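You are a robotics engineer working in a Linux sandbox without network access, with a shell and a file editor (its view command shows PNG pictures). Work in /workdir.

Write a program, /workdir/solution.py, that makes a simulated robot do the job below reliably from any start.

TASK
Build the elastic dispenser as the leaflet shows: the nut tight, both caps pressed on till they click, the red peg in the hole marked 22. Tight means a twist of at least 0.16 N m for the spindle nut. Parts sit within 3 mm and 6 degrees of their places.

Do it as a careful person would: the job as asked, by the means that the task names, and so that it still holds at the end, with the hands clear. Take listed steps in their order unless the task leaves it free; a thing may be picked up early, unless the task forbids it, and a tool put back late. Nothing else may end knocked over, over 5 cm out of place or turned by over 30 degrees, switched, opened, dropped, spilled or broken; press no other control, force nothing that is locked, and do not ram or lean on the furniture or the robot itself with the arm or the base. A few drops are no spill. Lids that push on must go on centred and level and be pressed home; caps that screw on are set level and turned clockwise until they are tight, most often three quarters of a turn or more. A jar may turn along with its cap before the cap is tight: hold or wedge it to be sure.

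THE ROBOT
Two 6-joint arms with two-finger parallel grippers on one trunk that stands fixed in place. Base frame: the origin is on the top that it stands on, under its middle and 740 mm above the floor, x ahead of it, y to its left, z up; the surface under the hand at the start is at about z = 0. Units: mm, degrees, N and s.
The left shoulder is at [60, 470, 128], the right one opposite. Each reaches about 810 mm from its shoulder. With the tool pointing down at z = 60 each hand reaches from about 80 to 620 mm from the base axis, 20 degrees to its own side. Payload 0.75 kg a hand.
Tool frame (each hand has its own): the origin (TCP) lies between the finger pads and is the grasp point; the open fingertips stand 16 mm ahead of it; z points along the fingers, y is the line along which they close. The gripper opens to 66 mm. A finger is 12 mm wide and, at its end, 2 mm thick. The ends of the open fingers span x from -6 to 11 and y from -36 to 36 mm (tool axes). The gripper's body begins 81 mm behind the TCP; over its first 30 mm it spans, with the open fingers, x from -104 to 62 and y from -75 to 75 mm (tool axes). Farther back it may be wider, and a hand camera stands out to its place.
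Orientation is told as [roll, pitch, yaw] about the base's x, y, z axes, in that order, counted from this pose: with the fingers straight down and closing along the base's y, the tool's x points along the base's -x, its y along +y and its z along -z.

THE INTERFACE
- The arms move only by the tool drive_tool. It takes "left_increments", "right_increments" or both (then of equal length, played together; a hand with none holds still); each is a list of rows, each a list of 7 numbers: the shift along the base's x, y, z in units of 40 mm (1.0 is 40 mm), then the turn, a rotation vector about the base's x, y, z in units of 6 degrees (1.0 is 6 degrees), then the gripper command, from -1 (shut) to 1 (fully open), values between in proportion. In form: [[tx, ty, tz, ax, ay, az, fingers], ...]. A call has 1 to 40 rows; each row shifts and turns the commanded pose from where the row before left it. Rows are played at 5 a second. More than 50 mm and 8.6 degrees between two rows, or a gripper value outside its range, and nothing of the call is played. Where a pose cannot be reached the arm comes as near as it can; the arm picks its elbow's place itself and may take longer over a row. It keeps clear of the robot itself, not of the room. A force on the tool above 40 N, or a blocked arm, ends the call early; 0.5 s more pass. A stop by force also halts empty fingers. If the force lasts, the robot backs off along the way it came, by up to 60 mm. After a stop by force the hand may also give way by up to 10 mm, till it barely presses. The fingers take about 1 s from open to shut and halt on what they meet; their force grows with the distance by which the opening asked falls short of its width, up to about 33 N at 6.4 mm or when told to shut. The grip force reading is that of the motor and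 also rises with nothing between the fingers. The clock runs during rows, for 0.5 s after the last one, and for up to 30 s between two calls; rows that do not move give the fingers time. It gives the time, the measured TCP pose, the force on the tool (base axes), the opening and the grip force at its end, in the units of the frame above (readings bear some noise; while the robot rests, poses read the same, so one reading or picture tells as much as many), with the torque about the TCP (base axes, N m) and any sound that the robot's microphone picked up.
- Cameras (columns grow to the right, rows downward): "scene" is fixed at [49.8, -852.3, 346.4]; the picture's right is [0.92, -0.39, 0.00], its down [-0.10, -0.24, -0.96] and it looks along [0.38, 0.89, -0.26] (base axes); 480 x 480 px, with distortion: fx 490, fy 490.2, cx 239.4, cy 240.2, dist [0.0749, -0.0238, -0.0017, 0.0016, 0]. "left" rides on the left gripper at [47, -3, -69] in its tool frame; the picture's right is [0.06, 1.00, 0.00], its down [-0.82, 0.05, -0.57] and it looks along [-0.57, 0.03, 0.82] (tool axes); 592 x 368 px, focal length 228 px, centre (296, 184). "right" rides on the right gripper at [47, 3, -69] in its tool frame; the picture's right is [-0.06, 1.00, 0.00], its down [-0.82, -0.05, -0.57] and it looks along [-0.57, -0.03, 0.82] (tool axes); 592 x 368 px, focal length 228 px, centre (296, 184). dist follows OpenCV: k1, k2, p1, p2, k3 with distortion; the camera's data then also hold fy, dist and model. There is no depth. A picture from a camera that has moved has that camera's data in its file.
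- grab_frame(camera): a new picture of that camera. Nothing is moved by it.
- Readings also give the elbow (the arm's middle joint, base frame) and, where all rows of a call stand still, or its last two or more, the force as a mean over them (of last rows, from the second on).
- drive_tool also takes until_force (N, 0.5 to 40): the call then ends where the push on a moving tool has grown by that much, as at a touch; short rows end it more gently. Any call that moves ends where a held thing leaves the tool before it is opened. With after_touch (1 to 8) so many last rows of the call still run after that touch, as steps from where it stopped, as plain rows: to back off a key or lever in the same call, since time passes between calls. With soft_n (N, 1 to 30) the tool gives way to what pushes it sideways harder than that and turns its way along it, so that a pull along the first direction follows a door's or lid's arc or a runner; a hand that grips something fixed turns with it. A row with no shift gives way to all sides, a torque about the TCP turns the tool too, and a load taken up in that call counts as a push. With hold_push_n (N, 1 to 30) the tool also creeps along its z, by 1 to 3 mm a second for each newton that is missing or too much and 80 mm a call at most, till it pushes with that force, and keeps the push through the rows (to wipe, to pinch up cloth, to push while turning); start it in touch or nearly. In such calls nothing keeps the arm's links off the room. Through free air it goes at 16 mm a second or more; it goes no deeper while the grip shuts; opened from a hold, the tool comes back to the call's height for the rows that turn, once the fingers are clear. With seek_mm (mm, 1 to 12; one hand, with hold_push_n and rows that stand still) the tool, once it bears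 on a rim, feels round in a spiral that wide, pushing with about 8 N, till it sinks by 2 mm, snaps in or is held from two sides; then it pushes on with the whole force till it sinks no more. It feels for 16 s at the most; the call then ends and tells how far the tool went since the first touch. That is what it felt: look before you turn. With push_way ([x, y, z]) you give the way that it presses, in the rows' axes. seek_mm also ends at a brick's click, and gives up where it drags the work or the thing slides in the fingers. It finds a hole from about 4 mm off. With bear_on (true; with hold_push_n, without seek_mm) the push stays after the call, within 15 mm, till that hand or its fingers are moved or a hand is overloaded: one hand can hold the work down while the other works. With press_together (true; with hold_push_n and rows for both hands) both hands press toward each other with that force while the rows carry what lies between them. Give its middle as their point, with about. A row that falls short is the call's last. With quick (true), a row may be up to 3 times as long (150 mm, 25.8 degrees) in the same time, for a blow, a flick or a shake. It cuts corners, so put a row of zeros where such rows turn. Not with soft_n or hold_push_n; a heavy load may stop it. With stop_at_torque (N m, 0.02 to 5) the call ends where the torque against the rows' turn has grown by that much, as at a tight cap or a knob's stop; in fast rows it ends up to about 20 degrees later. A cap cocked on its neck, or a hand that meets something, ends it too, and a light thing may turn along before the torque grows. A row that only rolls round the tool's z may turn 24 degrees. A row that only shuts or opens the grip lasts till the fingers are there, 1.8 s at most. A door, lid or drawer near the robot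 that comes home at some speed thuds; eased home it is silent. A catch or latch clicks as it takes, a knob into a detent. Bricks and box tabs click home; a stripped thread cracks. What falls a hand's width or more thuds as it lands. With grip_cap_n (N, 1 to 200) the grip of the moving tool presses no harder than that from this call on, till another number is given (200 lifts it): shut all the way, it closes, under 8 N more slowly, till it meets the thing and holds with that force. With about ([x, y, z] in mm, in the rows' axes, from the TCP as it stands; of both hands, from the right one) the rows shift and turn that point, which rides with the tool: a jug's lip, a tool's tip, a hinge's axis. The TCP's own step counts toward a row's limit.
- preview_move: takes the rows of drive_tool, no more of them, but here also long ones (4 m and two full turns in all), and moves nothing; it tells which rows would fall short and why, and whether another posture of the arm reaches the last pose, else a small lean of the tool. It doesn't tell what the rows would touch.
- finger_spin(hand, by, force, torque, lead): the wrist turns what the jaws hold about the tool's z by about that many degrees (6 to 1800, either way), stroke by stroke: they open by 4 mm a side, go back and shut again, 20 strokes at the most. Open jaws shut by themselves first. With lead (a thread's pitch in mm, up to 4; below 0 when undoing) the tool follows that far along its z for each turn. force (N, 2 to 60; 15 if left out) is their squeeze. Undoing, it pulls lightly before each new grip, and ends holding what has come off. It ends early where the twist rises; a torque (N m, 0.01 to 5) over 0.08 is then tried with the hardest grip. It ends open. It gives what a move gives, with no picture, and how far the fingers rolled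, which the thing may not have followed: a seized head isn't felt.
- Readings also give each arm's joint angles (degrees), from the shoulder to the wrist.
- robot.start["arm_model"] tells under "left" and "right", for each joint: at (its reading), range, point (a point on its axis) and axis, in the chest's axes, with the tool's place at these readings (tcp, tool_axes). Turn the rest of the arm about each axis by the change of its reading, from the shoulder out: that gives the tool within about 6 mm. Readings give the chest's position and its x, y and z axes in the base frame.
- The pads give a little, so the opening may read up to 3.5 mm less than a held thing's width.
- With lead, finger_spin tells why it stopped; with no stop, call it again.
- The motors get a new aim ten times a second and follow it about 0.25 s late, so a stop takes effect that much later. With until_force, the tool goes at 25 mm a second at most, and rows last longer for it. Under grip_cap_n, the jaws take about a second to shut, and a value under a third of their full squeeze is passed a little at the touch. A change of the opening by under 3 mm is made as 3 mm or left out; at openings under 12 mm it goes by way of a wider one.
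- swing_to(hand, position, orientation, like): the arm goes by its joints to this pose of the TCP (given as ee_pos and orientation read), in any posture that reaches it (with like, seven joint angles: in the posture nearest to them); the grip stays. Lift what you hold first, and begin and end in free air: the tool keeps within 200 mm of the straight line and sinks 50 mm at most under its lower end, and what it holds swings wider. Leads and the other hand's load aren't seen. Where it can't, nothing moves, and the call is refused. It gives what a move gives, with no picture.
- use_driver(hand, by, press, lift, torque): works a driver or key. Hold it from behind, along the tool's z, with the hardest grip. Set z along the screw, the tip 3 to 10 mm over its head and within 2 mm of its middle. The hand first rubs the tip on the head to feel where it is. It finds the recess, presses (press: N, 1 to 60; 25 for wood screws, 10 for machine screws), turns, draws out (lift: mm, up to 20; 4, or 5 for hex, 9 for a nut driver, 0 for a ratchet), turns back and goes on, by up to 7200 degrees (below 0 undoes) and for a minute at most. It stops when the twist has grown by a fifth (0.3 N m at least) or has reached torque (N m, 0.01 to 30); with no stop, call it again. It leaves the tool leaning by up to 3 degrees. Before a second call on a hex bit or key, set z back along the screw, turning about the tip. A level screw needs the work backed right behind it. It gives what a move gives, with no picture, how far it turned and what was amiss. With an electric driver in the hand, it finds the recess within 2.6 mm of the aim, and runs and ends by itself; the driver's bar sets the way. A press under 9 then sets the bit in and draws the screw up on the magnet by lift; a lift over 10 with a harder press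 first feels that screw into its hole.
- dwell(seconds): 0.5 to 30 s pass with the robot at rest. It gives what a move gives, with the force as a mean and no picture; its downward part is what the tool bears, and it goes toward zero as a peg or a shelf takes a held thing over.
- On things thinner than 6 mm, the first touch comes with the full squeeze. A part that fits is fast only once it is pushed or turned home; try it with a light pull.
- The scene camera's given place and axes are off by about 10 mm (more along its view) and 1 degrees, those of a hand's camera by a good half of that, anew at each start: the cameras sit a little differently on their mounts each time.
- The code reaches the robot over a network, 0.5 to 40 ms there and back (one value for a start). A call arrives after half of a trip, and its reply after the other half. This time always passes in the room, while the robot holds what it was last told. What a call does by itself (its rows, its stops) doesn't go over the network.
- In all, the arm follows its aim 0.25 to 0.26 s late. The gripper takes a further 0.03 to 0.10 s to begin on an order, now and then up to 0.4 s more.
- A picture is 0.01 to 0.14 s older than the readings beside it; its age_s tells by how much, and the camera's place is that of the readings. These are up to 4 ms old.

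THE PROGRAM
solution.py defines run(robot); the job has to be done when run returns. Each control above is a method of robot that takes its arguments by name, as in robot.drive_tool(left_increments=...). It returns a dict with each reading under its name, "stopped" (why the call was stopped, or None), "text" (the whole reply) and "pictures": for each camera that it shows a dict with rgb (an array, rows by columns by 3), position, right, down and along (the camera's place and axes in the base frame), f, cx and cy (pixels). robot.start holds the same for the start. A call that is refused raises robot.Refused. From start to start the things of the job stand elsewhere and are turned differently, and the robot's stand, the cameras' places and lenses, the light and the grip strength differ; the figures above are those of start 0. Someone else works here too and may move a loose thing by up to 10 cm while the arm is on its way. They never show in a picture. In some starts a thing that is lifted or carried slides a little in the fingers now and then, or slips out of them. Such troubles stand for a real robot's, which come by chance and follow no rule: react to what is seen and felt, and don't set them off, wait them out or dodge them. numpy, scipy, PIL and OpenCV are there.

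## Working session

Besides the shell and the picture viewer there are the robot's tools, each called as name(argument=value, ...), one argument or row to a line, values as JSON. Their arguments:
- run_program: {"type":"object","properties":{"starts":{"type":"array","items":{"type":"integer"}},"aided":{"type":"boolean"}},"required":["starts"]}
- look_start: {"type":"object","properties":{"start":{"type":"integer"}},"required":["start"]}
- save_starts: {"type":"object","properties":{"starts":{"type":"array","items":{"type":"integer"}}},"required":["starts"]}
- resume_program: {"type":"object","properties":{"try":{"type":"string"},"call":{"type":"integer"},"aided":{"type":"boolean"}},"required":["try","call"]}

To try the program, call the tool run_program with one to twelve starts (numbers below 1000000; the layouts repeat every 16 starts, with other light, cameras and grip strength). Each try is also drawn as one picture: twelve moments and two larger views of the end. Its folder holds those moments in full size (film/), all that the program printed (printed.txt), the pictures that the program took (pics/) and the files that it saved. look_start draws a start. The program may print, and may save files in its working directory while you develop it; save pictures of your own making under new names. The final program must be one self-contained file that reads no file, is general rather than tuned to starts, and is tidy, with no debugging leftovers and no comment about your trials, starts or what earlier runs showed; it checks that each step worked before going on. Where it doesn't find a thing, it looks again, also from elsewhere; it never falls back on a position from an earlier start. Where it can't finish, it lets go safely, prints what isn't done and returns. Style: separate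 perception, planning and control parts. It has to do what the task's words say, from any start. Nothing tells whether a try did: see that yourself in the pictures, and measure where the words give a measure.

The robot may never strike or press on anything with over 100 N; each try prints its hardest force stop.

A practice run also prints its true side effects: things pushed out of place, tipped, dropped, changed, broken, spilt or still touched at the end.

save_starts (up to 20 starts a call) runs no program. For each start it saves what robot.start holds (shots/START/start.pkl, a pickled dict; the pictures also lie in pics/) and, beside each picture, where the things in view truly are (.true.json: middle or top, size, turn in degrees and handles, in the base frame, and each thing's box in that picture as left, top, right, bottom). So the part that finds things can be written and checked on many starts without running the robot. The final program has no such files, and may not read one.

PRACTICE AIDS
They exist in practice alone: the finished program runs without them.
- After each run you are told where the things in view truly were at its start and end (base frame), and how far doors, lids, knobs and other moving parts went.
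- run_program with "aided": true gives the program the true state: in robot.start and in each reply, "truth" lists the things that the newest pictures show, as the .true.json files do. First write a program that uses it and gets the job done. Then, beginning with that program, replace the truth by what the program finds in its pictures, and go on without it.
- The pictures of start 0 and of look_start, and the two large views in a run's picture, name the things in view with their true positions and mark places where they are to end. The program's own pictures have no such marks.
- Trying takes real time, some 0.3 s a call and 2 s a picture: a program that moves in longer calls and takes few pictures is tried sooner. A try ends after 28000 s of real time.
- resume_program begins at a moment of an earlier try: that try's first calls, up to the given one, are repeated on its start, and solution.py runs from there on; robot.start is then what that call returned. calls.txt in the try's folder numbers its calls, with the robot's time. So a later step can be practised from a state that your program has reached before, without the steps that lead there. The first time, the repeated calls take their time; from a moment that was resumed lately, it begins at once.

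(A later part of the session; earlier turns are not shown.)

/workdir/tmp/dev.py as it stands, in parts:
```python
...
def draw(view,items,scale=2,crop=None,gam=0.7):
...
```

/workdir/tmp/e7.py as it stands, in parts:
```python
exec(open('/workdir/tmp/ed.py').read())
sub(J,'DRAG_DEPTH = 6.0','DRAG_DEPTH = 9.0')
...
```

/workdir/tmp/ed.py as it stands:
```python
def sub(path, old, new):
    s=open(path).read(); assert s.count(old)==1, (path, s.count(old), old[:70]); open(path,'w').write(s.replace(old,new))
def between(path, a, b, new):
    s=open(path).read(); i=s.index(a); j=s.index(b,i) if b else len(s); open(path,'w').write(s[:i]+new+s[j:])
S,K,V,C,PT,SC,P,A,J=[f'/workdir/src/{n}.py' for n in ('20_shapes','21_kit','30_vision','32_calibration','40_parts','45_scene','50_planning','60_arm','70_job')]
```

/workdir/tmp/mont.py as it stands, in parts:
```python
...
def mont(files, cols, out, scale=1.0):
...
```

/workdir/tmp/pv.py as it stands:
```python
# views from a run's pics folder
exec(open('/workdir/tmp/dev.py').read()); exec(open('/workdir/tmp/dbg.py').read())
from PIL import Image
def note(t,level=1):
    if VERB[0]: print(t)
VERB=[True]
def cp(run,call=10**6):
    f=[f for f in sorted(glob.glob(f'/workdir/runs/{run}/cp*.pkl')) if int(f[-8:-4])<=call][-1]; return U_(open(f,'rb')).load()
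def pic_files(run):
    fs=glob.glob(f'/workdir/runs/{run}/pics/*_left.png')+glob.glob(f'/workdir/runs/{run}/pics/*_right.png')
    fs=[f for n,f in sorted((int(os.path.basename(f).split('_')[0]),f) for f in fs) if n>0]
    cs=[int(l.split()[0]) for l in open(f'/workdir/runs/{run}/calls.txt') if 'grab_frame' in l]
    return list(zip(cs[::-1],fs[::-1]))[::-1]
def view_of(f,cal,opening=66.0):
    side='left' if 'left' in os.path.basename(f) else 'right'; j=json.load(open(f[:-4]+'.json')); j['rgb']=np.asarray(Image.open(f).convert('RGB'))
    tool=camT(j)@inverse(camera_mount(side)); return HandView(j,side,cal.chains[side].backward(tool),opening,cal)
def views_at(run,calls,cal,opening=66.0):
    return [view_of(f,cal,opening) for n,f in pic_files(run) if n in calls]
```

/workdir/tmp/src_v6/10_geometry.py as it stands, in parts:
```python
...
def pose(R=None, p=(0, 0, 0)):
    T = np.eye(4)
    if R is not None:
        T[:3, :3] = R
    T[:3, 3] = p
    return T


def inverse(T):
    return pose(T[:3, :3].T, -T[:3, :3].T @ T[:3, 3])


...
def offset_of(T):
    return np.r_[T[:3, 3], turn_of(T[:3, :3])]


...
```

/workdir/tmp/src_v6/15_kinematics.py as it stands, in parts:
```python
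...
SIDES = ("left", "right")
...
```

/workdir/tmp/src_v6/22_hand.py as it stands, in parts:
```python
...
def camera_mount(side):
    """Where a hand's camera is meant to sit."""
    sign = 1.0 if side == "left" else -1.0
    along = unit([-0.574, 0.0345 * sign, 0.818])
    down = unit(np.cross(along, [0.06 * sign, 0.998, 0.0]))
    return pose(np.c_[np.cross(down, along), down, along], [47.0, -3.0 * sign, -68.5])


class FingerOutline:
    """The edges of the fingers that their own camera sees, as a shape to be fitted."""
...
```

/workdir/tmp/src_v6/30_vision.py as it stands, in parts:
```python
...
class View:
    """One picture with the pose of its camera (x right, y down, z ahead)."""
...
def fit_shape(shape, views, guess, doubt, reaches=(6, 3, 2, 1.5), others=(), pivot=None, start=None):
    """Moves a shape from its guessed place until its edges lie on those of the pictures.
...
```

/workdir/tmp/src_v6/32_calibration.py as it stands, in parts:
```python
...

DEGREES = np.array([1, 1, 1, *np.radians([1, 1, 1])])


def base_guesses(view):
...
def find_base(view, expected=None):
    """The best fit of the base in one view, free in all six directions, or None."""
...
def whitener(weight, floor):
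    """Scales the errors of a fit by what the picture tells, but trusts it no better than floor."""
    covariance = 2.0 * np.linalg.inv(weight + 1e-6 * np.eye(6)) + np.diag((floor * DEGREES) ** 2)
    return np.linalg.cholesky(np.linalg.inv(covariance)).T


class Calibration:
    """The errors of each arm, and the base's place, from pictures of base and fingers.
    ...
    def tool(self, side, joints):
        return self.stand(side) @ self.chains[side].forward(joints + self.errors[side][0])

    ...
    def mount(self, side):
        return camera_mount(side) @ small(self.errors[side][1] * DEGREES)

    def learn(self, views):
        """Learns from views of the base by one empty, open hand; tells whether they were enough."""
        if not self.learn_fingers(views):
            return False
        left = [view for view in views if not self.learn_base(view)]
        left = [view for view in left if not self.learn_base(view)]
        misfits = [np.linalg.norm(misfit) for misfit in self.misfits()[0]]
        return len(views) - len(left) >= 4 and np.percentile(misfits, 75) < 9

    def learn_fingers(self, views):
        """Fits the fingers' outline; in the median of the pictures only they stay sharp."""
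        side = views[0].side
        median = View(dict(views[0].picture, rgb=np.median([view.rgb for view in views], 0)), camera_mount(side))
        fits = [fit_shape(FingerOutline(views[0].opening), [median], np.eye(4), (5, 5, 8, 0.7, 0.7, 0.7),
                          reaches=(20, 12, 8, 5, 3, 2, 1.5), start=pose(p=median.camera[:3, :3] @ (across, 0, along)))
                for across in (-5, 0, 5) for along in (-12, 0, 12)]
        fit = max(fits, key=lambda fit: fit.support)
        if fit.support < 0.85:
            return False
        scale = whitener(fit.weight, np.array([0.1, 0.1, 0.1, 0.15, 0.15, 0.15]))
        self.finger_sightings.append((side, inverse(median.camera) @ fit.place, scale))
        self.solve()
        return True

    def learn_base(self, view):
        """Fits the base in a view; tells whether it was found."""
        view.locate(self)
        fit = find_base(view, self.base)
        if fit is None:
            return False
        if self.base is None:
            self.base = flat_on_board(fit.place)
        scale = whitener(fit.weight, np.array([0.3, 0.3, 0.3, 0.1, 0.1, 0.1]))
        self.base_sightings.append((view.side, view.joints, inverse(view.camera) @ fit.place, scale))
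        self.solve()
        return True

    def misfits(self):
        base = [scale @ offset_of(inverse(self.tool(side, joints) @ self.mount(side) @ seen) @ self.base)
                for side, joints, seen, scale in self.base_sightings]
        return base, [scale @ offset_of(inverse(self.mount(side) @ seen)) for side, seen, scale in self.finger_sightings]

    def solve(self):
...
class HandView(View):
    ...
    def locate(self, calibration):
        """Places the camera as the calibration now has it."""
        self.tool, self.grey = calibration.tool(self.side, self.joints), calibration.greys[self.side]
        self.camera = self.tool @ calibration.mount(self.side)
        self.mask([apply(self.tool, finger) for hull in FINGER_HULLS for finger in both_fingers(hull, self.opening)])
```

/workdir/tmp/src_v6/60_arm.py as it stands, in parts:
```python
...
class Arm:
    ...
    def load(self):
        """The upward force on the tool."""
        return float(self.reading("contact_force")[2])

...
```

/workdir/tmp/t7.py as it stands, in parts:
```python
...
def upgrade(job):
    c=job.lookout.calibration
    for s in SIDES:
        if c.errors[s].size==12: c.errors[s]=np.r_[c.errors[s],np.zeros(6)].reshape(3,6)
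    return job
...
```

View /workdir/tmp/m.png

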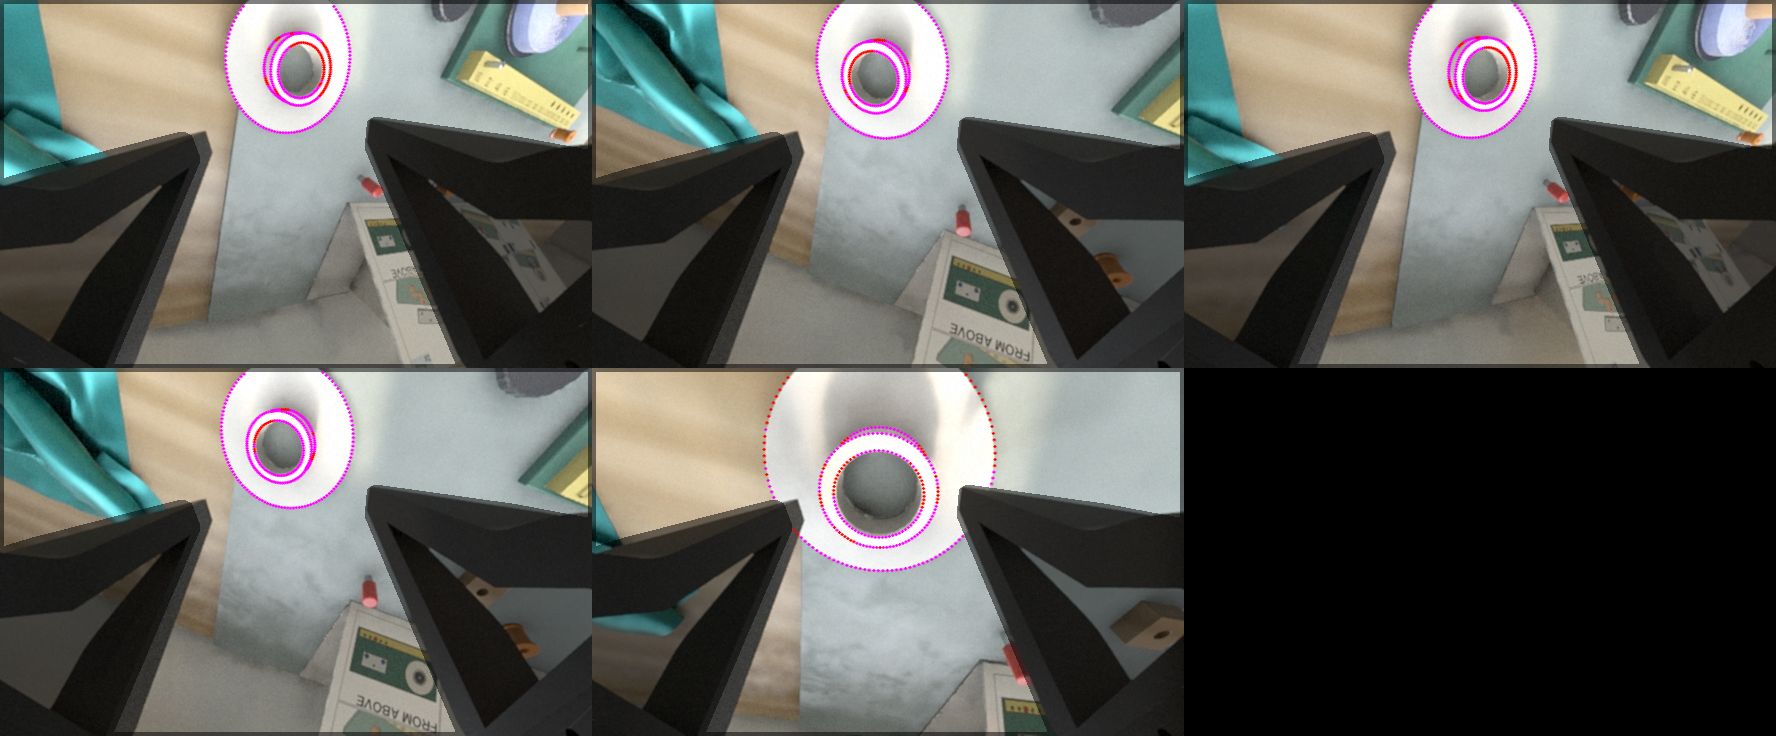

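```bash
cd /workdir && export OMP_NUM_THREADS=1 OPENBLAS_NUM_THREADS=1; cat > tmp/t22.py <<'E'
exec(open('/workdir/tmp/pv.py').read())
run='033_start215'; cal=Calibration()
views=views_at(run,range(14),cal,65.9); side='right'
median = View(dict(views[0].picture, rgb=np.median([view.rgb for view in views], 0)), camera_mount(side))
F=FingerOutline(65.9); fits=[]
for across in (-5,0,5):
  for along in (-12,0,12):
    fit=fit_shape(F,[median],np.eye(4),(5,5,8,.7,.7,.7),reaches=(20,12,8,5,3,2,1.5),start=pose(p=median.camera[:3,:3]@(across,0,along)))
    print(across,along,round(fit.support,2),round(fit.strength,2),(offset_of(inverse(median.camera)@inverse(fit.place)@median.camera)/DEGREES).round(1)); fits.append(fit)
best=max(fits,key=lambda f:f.support)
c2=Calibration(); [c2.learn_base(v) for v in views]; print(c2.errors['right'],[np.linalg.norm(m).round(1) for m in c2.misfits()[0]])
other=fit_shape(F,[median],np.eye(4),(5,5,8,.7,.7,.7),reaches=(20,12,8,5,3,2,1.5),start=median.camera@inverse(c2.mount(side))); print(other.support,(offset_of(inverse(median.camera)@inverse(other.place)@median.camera)/DEGREES).round(1))
mont([draw(median,[(F,best.place)],1.5,gam=.5),draw(views[2],[],1.5,gam=.5)],2,'/workdir/tmp/m.png')
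E
python tmp/t22.py
```

```text
-5 -12 0.9 0.9 [ 7.8  2.7 12.8  0.1 -1.1  1.5]
-5 0 0.62 0.6 [2.5 3.5 3.6 0.3 0.1 0.6]
-5 12 0.34 0.33 [  3.6 -11.1  13.9   0.    0.    0.2]
0 -12 0.89 0.89 [-1.8  3.8 10.2  0.2  0.9  0. ]
0 0 0.62 0.6 [2.5 3.5 3.6 0.2 0.1 0.6]
0 12 0.38 0.35 [-4.6 -2.  -8.3  0.2  0.2  0.6]
5 -12 0.9 0.9 [-1.8  3.8 10.2  0.2  0.9  0. ]
5 0 0.38 0.35 [ -2.9  10.  -17.2   0.    0.2   0.6]
5 12 0.39 0.35 [-4.6 -1.8 -8.3  0.1  0.3  0.6]
[[-0.01 -0.    0.08  3.44 -1.92  4.47]
 [ 3.06  7.5   0.34  0.01  0.18  0.28]
 [ 0.    0.    0.47  0.22 -0.16 -0.  ]] [np.float64(1.0), np.float64(1.0), np.float64(0.9), np.float64(0.9), np.float64(1.0), np.float64(0.4)]
0.9936305732484076 [ 3.2  7.1 -0.2  0.1 -0.2  0.7]
```

View /workdir/tmp/m.png

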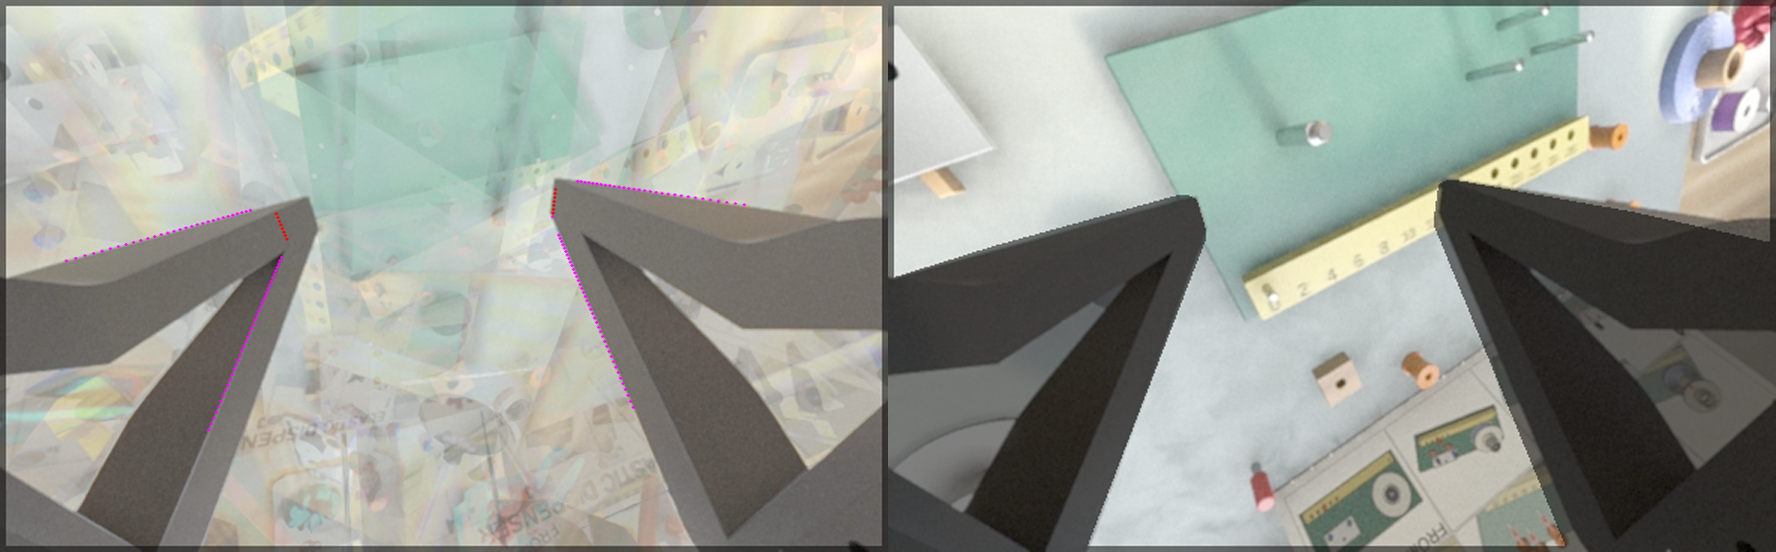

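```bash
cd /workdir && export OMP_NUM_THREADS=1 OPENBLAS_NUM_THREADS=1; cat > tmp/t23.py <<'E'
exec(open('/workdir/tmp/pv.py').read())
runs=sorted(r.split('/')[-1] for p in ('024','025','026','027','028','029','033') for r in glob.glob(f'/workdir/runs/{p}_*'))
out=[]
for run in runs:
    try: pf=pic_files(run)
    except Exception: continue
    if not pf or pf[0][0]>5: continue
    cal=Calibration()
    for side in SIDES:
        views=[view_of(f,cal,65.9) for n,f in pf if side in os.path.basename(f)][:6]
        median = View(dict(views[0].picture, rgb=np.median([view.rgb for view in views], 0)), camera_mount(side))
        out.append((run,side,dict(median.picture,rgb=np.float32(median.picture['rgb']))))
pickle.dump(out,open('/workdir/tmp/medians.pkl','wb')); print(len(out))
E
python tmp/t23.py; cat > tmp/t24.py <<'E'
exec(open('/workdir/tmp/pv.py').read())
F=FingerOutline(65.9); M=[]
for run,side,pic in pickle.load(open('/workdir/tmp/medians.pkl','rb')):
    median=View(pic,camera_mount(side)); t=time.time()
    fits=[fit_shape(F,[median],np.eye(4),(5,5,8,.7,.7,.7),reaches=(20,12,8,5,3,2,1.5),start=pose(p=median.camera[:3,:3]@s)) for s in product((-6,0,6),(-6,0,6),(-12,0,12))]
    best=max(fits,key=lambda f:f.support); m=offset_of(inverse(median.camera)@inverse(best.place)@median.camera)/DEGREES; M.append(m)
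    same=[np.linalg.norm((f.place-best.place)[:3,3])<1.5 for f in fits]
    print(run[-3:],side[0],f'{best.support:.2f}',sum(same),f'{max([f.support for f,s in zip(fits,same) if not s]+[0]):.2f}',end=' | ')
M=np.array(M); print(); print(M.mean(0),M.std(0),np.abs(M).max(0),time.time()-t)
E
python tmp/t24.py
```

```text
72
101 l 0.99 6 0.89 | 101 r 0.99 8 0.91 | 102 l 0.99 10 0.90 | 102 r 0.99 5 0.90 | 103 l 0.99 9 0.92 | 103 r 0.99 7 0.89 | 105 l 0.99 11 0.89 | 105 r 0.99 7 0.89 | 113 l 0.99 17 0.92 | 113 r 0.99 18 0.90 | 115 l 0.99 7 0.94 | 115 r 0.99 8 0.90 | 124 l 0.99 13 0.91 | 124 r 0.99 10 0.91 | 130 l 0.99 9 0.90 | 130 r 0.99 8 0.94 | 129 l 0.99 9 0.91 | 129 r 0.99 10 0.90 | 134 l 0.99 14 0.91 | 134 r 0.99 14 0.90 | 137 l 0.99 9 0.76 | 137 r 0.99 9 0.89 | 146 l 0.99 12 0.90 | 146 r 0.99 13 0.90 | 160 l 0.99 10 0.90 | 160 r 0.99 14 0.90 | 164 l 0.99 8 0.89 | 164 r 0.99 5 0.90 | 168 l 0.99 9 0.94 | 168 r 0.99 8 0.89 | 170 l 0.99 16 0.90 | 170 r 0.99 6 0.90 | 171 l 0.99 8 0.90 | 171 r 0.99 8 0.90 | 173 l 0.99 6 0.94 | 173 r 0.99 2 0.89 | 174 l 0.99 16 0.90 | 174 r 0.99 9 0.90 | 175 l 0.99 14 0.90 | 175 r 0.99 9 0.89 | 176 l 0.99 8 0.92 | 176 r 0.99 8 0.92 | 178 l 0.99 10 0.90 | 178 r 0.99 10 0.90 | 183 l 0.99 8 0.90 | 183 r 0.99 9 0.92 | 187 l 0.99 12 0.91 | 187 r 0.99 10 0.90 | 208 l 0.99 12 0.92 | 208 r 0.99 12 0.90 | 209 l 0.99 9 0.90 | 209 r 0.99 13 0.90 | 210 l 0.99 5 0.94 | 210 r 0.99 14 0.92 | 211 l 0.99 7 0.90 | 211 r 0.99 11 0.89 | 212 l 0.99 15 0.90 | 212 r 0.99 7 0.89 | 213 l 0.99 9 0.90 | 213 r 0.99 7 0.90 | 214 l 0.99 7 0.90 | 214 r 0.99 6 0.90 | 215 l 0.99 7 0.92 | 215 r 0.99 4 0.90 | 216 l 0.99 5 0.90 | 216 r 0.99 10 0.90 | 217 l 0.99 13 0.89 | 217 r 0.99 12 0.92 | 218 l 0.99 6 0.90 | 218 r 0.99 14 0.91 | 219 l 0.99 9 0.90 | 219 r 0.99 6 0.90 | 
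[-0.52  0.98 -0.42  0.11 -0.04  0.07] [3.29 3.34 6.06 0.31 0.34 0.39] [11.38  7.2  13.89  1.02  0.77  0.87] 0.9519257545471191
```

```bash
cd /workdir && export OMP_NUM_THREADS=1 OPENBLAS_NUM_THREADS=1; cat > tmp/e8.py <<'E'
exec(open('/workdir/tmp/ed.py').read())
between(C,'    def learn(self, views)','    def learn_base','''    def learn(self, views):
        """Learns from views of the base by one empty, open hand; tells whether they were enough and agree."""
        if not self.learn_fingers(views):
            return False
        left = [view for view in views if not self.learn_base(view)]
        left = [view for view in left if not self.learn_base(view)]
        count = len(views) - len(left)
        base, fingers = (np.linalg.norm(np.reshape(misfits, (-1, 6)), axis=1) for misfits in self.misfits())
        note(f"misfits {base.round(1)} {fingers.round(1)}", 1)  #D
        return count >= 4 and max(np.percentile(base[-count:], 75), fingers[-1]) < WORST_MISFIT

    def learn_fingers(self, views):
        """Fits the fingers' outline; in the median of the pictures only they stay sharp."""
        side, outline, best = views[0].side, FingerOutline(views[0].opening), None
        median = View(dict(views[0].picture, rgb=np.median([view.rgb for view in views], 0)), camera_mount(side))
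        for steps in sorted(product(range(-3, 4), repeat=3), key=np.linalg.norm):
            start = pose(p=median.camera[:3, :3] @ np.multiply(steps, (4, 4, 8)))
            fit = fit_shape(outline, [median], np.eye(4), (5, 5, 8, 0.7, 0.7, 0.7), (20, 12, 8, 5, 3, 2, 1.5), start=start)
            best = fit if best is None or fit.support > best.support else best
            if best.support > 0.98:
                break
        if best.support < 0.85:
            return False
        scale = whitener(best.weight, np.array([0.1, 0.1, 0.1, 0.15, 0.15, 0.15]))
        self.finger_sightings.append((side, inverse(median.camera) @ best.place, scale))
        self.solve()
        return True

''')
sub(C,'DEGREES = np.array([1, 1, 1, *np.radians([1, 1, 1])])\n','DEGREES = np.array([1, 1, 1, *np.radians([1, 1, 1])])\nWORST_MISFIT = 4.0\n')
E
python tmp/e8.py; cat > tmp/t25.py <<'E'
exec(open('/workdir/tmp/pv.py').read()); VERB[0]=False
runs=sorted(r.split('/')[-1] for p in sys.argv[1:] for r in glob.glob(f'/workdir/runs/{p}_*'))
for run in runs:
    try: pf=pic_files(run)
    except Exception: continue
    if not pf or pf[0][0]>5: continue
    cal=Calibration(); txt=run[-3:]
    for side in SIDES[::-1]:
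        views=[view_of(f,cal,65.9) for n,f in pf if side in os.path.basename(f)][:6]
        ok=cal.learn(views); b,f=cal.misfits(); b=[np.linalg.norm(m) for m,s in zip(b,cal.base_sightings) if s[0]==side]
        txt+=f" {side[0]} {'' if ok else 'BAD'}{len(b)} {np.percentile(b,75):.1f} {max(b):.1f} {np.linalg.norm(f[-1]):.1f}"
    print(txt,end=' | ',flush=True)
E
(python tmp/t25.py 026 027 028 > tmp/o1.txt &  python tmp/t25.py 029 033 > tmp/o2.txt; wait); cat tmp/o1.txt tmp/o2.txt
```

```text
Still running in the background as job /tmp/bash_jobs.1000/995a8c6a6c2c (pid 7974).
```

```bash
cd /workdir; cat /tmp/bash_jobs.1000/995a8c6a6c2c/stdout /tmp/bash_jobs.1000/995a8c6a6c2c/stderr; echo; for s in 211 212 218; do grep -v "  lower\|base\|  q6\|  push" runs/033_start$s/dbg.txt | grep -m1 -B3 -A3 "not where" | cut -c1-260; head -3 runs/033_start$s/dbg.txt | tail -1 | cut -c1-400; echo; done
```

```text
101 r 6 1.1 1.2 0.8 l 6 1.3 2.2 0.8 | 102 r 6 1.2 1.2 0.5 l 6 0.8 0.8 0.5 | 103 r 6 3.4 5.6 2.2 l 6 1.9 2.9 0.6 | 105 r 6 1.6 1.9 0.6 l 6 1.8 3.0 0.8 | 113 r 6 1.2 1.7 0.6 l 6 1.0 1.1 0.4 | 115 r 6 0.9 1.3 0.9 l 6 1.1 1.4 0.7 | 124 r 6 1.1 1.4 0.6 l 6 1.2 1.4 0.6 | 130 r BAD6 4.9 5.8 4.7 l 6 1.0 1.2 0.6 | 129 r 6 0.9 1.0 0.6 l 6 0.9 1.6 0.9 | 134 r 6 0.9 1.1 0.8 l 6 0.9 1.3 0.5 | 137 r 6 0.8 0.9 0.8 l 6 1.4 1.6 0.8 | 146 r 6 1.0 1.1 0.7 l 6 0.8 1.0 0.7 | 160 r 6 1.9 2.9 0.9 l 6 1.3 1.5 0.8 | 164 r 6 1.0 1.2 0.9 l 6 1.1 1.4 0.7 | 168 r 6 1.3 2.0 0.7 l 6 1.1 1.3 0.5 | 170 r 6 0.8 1.1 0.6 l 6 1.1 1.3 0.6 | 171 r 6 1.3 2.1 0.9 l 6 1.2 1.2 0.9 | 173 r 6 1.0 1.3 1.0 l 6 0.9 1.1 0.7 | 174 r 6 1.0 1.1 0.5 l 6 0.8 1.2 0.6 | 175 r 6 0.8 1.2 0.5 l 6 1.0 1.1 0.8 | 176 r 6 1.8 2.8 0.8 l 6 1.6 1.7 0.9 | 178 r 6 1.6 1.8 0.9 l 6 1.3 1.6 0.6 | 183 r 6 1.4 3.0 0.7 l 6 0.7 1.0 0.8 | 187 r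 6 1.2 1.6 1.1 l 6 1.0 1.3 0.9 | 208 r 6 2.0 2.3 0.8 l 6 1.1 1.8 0.8 | 209 r 6 1.3 1.5 0.7 l 6 1.0 1.1 0.7 | 210 r 6 1.3 1.6 0.7 l 6 1.0 1.2 1.0 | 211 r 6 1.1 1.1 0.5 l 6 0.7 0.9 0.3 | 212 r 6 1.2 1.5 0.7 l 6 1.1 1.2 0.6 | 213 r 6 0.9 1.3 0.6 l 6 0.9 1.1 0.7 | 214 r 6 1.1 1.2 0.6 l 6 0.9 1.0 0.8 | 215 r 6 1.5 1.6 1.1 l 6 1.0 3.5 0.5 | 216 r 6 1.5 2.2 1.0 l 6 1.7 2.0 1.7 | 217 r 6 0.9 0.9 0.6 l 6 1.1 1.6 0.4 | 218 r 6 0.9 1.0 0.5 l 6 1.2 2.1 1.2 | 219 r 6 0.9 1.3 0.7 l 6 1.0 1.3 0.8 | 
185 inspect cover[ 481 -250   22]t0m1.09
185 plan right final False tilt 0 cost 4.8
188 above cover[ 479 -252   22]t0m-0.00 moved [-2.4 -2.6 -0. ] arm [-0.  -0.4 24.7]
188 TROUBLE the reel cover is not where it was
216 stock cover[ 534 -203   21]t0m1.09 plate[ 268 -173   26]t1m0.99 nut[ 327 -300    9]t3m0.94 roller[411 299  23]t1m1.08 roller[470 271  23]t1m1.08 roller[536  52  23]t1m1.07 cap[ 353 -129   20]t0m0.92 cap[ 388 -225   20]t0m0.91 peg[460 172  28]t1m0.89
220 seat None None
225 inspect cover[ 534 -202   21]t0m1.09
50 stock turntable[182 310  30]t10m1.04 cover[ 481 -250   21]t0m1.05 plate[ 268 -173   26]t1m0.99 roll[416 424  28]t1m1.07 nut[ 328 -300    7]t4m0.97 washer[503 218  21]t1m0.87 roller[471 271  23]t1m1.10 roller[412 299  23]t1m1.08 roller[536  52  23]t0m1.05 cap[ 353 -129   21]t0m0.91 cap[ 388 -225   21]t1m0.86 peg[461 171  28]t1m0.91

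555 inspect roller[ 431 -150   22]t1m1.03
555 plan right final True tilt 8 cost 1.7
558 above roller[ 431 -150   22]t1m-0.00 moved [-0. -0. -0.] arm [-0.5 -0.2 32.5]
558 TROUBLE the guide roller is not where it was
586 stock plate[ 264 -226   26]t0m1.00 roller[ 482 -231   23]t1m1.10 roller[ 503 -131   22]t1m1.08 cap[ 362 -230   20]t0m0.89 cap[ 314 -360   10]t3m0.84 peg[480 110  28]t2m0.88
590 seat None None
595 inspect roller[ 503 -130   23]t1m1.10
50 stock turntable[255 316  32]t0m1.02 cover[ 504 -273   20]t0m1.03 plate[ 264 -226   26]t0m0.99 roll[487 344  27]t1m1.09 nut[ 371 -329   20]t4m1.13 washer[498 167  20]t7m0.81 roller[ 431 -150   23]t1m1.08 roller[498  38  23]t1m1.08 roller[ 503 -130   22]t1m1.06 cap[ 313 -360    9]t179m1.03 cap[ 362 -230   19]t1m0.88 peg[481 110  28]t1m0.92

704 inspect cap[ 332 -267   21]t1m0.95
704 plan right final True tilt 1 cost 2.1
707 above cap[ 332 -267   21]t1m0.00 moved [0. 0. 0.] arm [-0.4 -0.3 26.8]
707 TROUBLE the pin cap is not where it was
735 stock cap[ 280 -304   21]t0m0.96 peg[ 534 -121   31]t1m0.95
740 seat None None
744 inspect cap[ 280 -303   20]t1m0.99
50 stock turntable[262 289  32]t1m1.13 cover[ 485 -250   20]t0m1.10 plate[ 265 -237   27]t0m1.00 roll[476 313  26]t1m1.11 nut[ 363 -333   20]t4m1.14 washer[497 156  20]t1m0.91 roller[ 468 -142   21]t1m1.12 roller[489  23  23]t1m1.10 roller[471 -52  22]t1m1.09 cap[ 310 -188   21]t1m0.97 cap[ 332 -267   20]t1m0.93 peg[ 537 -121   27]t1m0.94
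```

```bash
cd /workdir && export OMP_NUM_THREADS=1 OPENBLAS_NUM_THREADS=1; cat > tmp/t26.py <<'E'
exec(open('/workdir/tmp/pv.py').read()); VERB[0]=False
for run in ('026_start130','026_start103'):
    pf=pic_files(run); cal=Calibration(); side='right'
    views=[view_of(f,cal,65.9) for n,f in pf if side in os.path.basename(f)][:6]
    print(run,cal.learn(views),[np.linalg.norm(m).round(1) for m in cal.misfits()[0]]); print(cal.errors[side])
    for (s,j,seen,sc),v in zip(cal.base_sightings,views):
        v.locate(cal); fit=find_base(v,cal.base)
        print(j.round(),(offset_of(inverse(cal.tool(s,j)@cal.mount(s)@seen)@cal.base)/DEGREES).round(1),round(fit.support,2),fit.count,(offset_of(inverse(fit.place)@cal.base)/DEGREES).round(1))
    job=cp(run,150)[0]; c=job.lookout.calibration; print(c.errors[side],[np.linalg.norm(m).round(1) for m in upgrade(job).lookout.calibration.misfits()[0]] if 0 else '')
E
python tmp/t26.py | sed 's/np.float64//g'; tail -2 runs/026_start130/dbg.txt runs/026_start103/dbg.txt; ls runs/026_start130/pics | head -12 | tr '\n' ' '
```

```text
026_start130 False [(2.0), (5.8), (2.3), (3.2), (5.4), (2.8)]
[[ -0.    -0.6    0.26   1.05   2.86  -1.28]
 [  0.03  -0.1  -15.06   0.74   0.24  -0.23]
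 [  0.     0.     2.74  -0.08   0.23  -0.  ]]
[63. 10. 66. -0. 88. 60.] [ 0.4  0.4 -0.   0.2 -0.2 -0.1] 0.91 797 [ 0.4  0.4 -0.   0.2 -0.2 -0.1]
[ 66.  12.  84. -13.  66. 140.] [-0.8 -0.1 -0.3 -0.3 -1.2 -0.3] 0.91 537 [-0.8 -0.1 -0.3 -0.3 -1.2 -0.3]
[42. 18. 86. 24. 67. 40.] [-0.   0.   0.4  0.4 -0.  -0.1] 0.93 829 [-0.   0.   0.4  0.4 -0.  -0.1]
[ 57.  -4. 107.   1.  43.  -1.] [ 0.2 -0.5 -0.7  0.2  0.2 -0. ] 0.93 641 [ 0.2 -0.5 -0.7  0.2  0.2 -0. ]
[  50.    7.   96.   15.   54. -132.] [-0.   1.   0.2 -0.5 -0.   0.4] 0.92 730 [-0.   1.   0.2 -0.5 -0.   0.4]
[ 72.  24.  72. -21.  79. -30.] [ 0.  -0.6  0.4 -0.7  0.1  0. ] 0.96 667 [ 0.  -0.6  0.4 -0.7  0.1  0. ]
[0. 0. 0. 0. 0. 0. 0. 0. 0. 0. 0. 0.] 
026_start103 True [(2.0), (3.4), (3.5), (2.2), (5.6), (2.3)]
[[-0.   -0.03 -0.05  3.44 -1.94  3.67]
 [-1.35  6.85  0.95 -0.38 -0.52  0.1 ]
 [ 0.   -0.    1.71  0.01 -0.12 -0.  ]]
[64. 10. 67. -1. 88. 61.] [-0.4 -0.  -0.1  0.4 -0.2  0.1] 0.98 722 [-0.4 -0.  -0.1  0.4 -0.2  0.1]
[ 69.   7.  89. -14.  65. 142.] [-0.3  0.9  1.9  0.4 -0.3  0.4] 0.99 351 [-0.3  0.9  1.9  0.4 -0.3  0.4]
[43. 13. 94. 25. 65. 38.] [ 0.1 -0.8  0.2  0.4 -0.1  0.1] 0.97 703 [ 0.2 -1.1 -0.6 -0.1 -0.3  0.2]
[ 59. -10. 114.   1.  42.  -1.] [ 0.1  0.6  0.   0.4  0.2 -0. ] 0.98 718 [ 0.1  0.6  0.   0.4  0.2 -0. ]
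[  50.    3.  101.   16.   54. -134.] [ 0.7  0.2 -1.4 -0.9 -0.5 -0.3] 0.98 644 [ 0.7  0.2 -1.4 -0.9 -0.5 -0.3]
[ 74.  18.  81. -22.  76. -28.] [ 0.5  0.2  0.1 -0.1  0.2 -0.1] 0.97 497 [ 0.5  0.2  0.1 -0.1  0.2 -0.1]
[-1.39 -0.43  0.43  3.43 -2.13  3.39 -1.29  7.06  0.9  -0.05 -0.6   0.04] 
000_left.json 000_left.png 000_right.json 000_right.png 000_scene.json 000_scene.png 004_right.json 004_right.png 007_right.json 007_right.png 010_right.json 010_right.png tail: option used in invalid context -- 2
```

```bash
cd /workdir && sed -i 's/^WORST_MISFIT = 4.0/WORST_MISFIT = 7.5/' src/32_calibration.py && python build.py tmp/dbg.py tmp/r0.py && cp -r src tmp/src_v7
```

```text
(no output)
```

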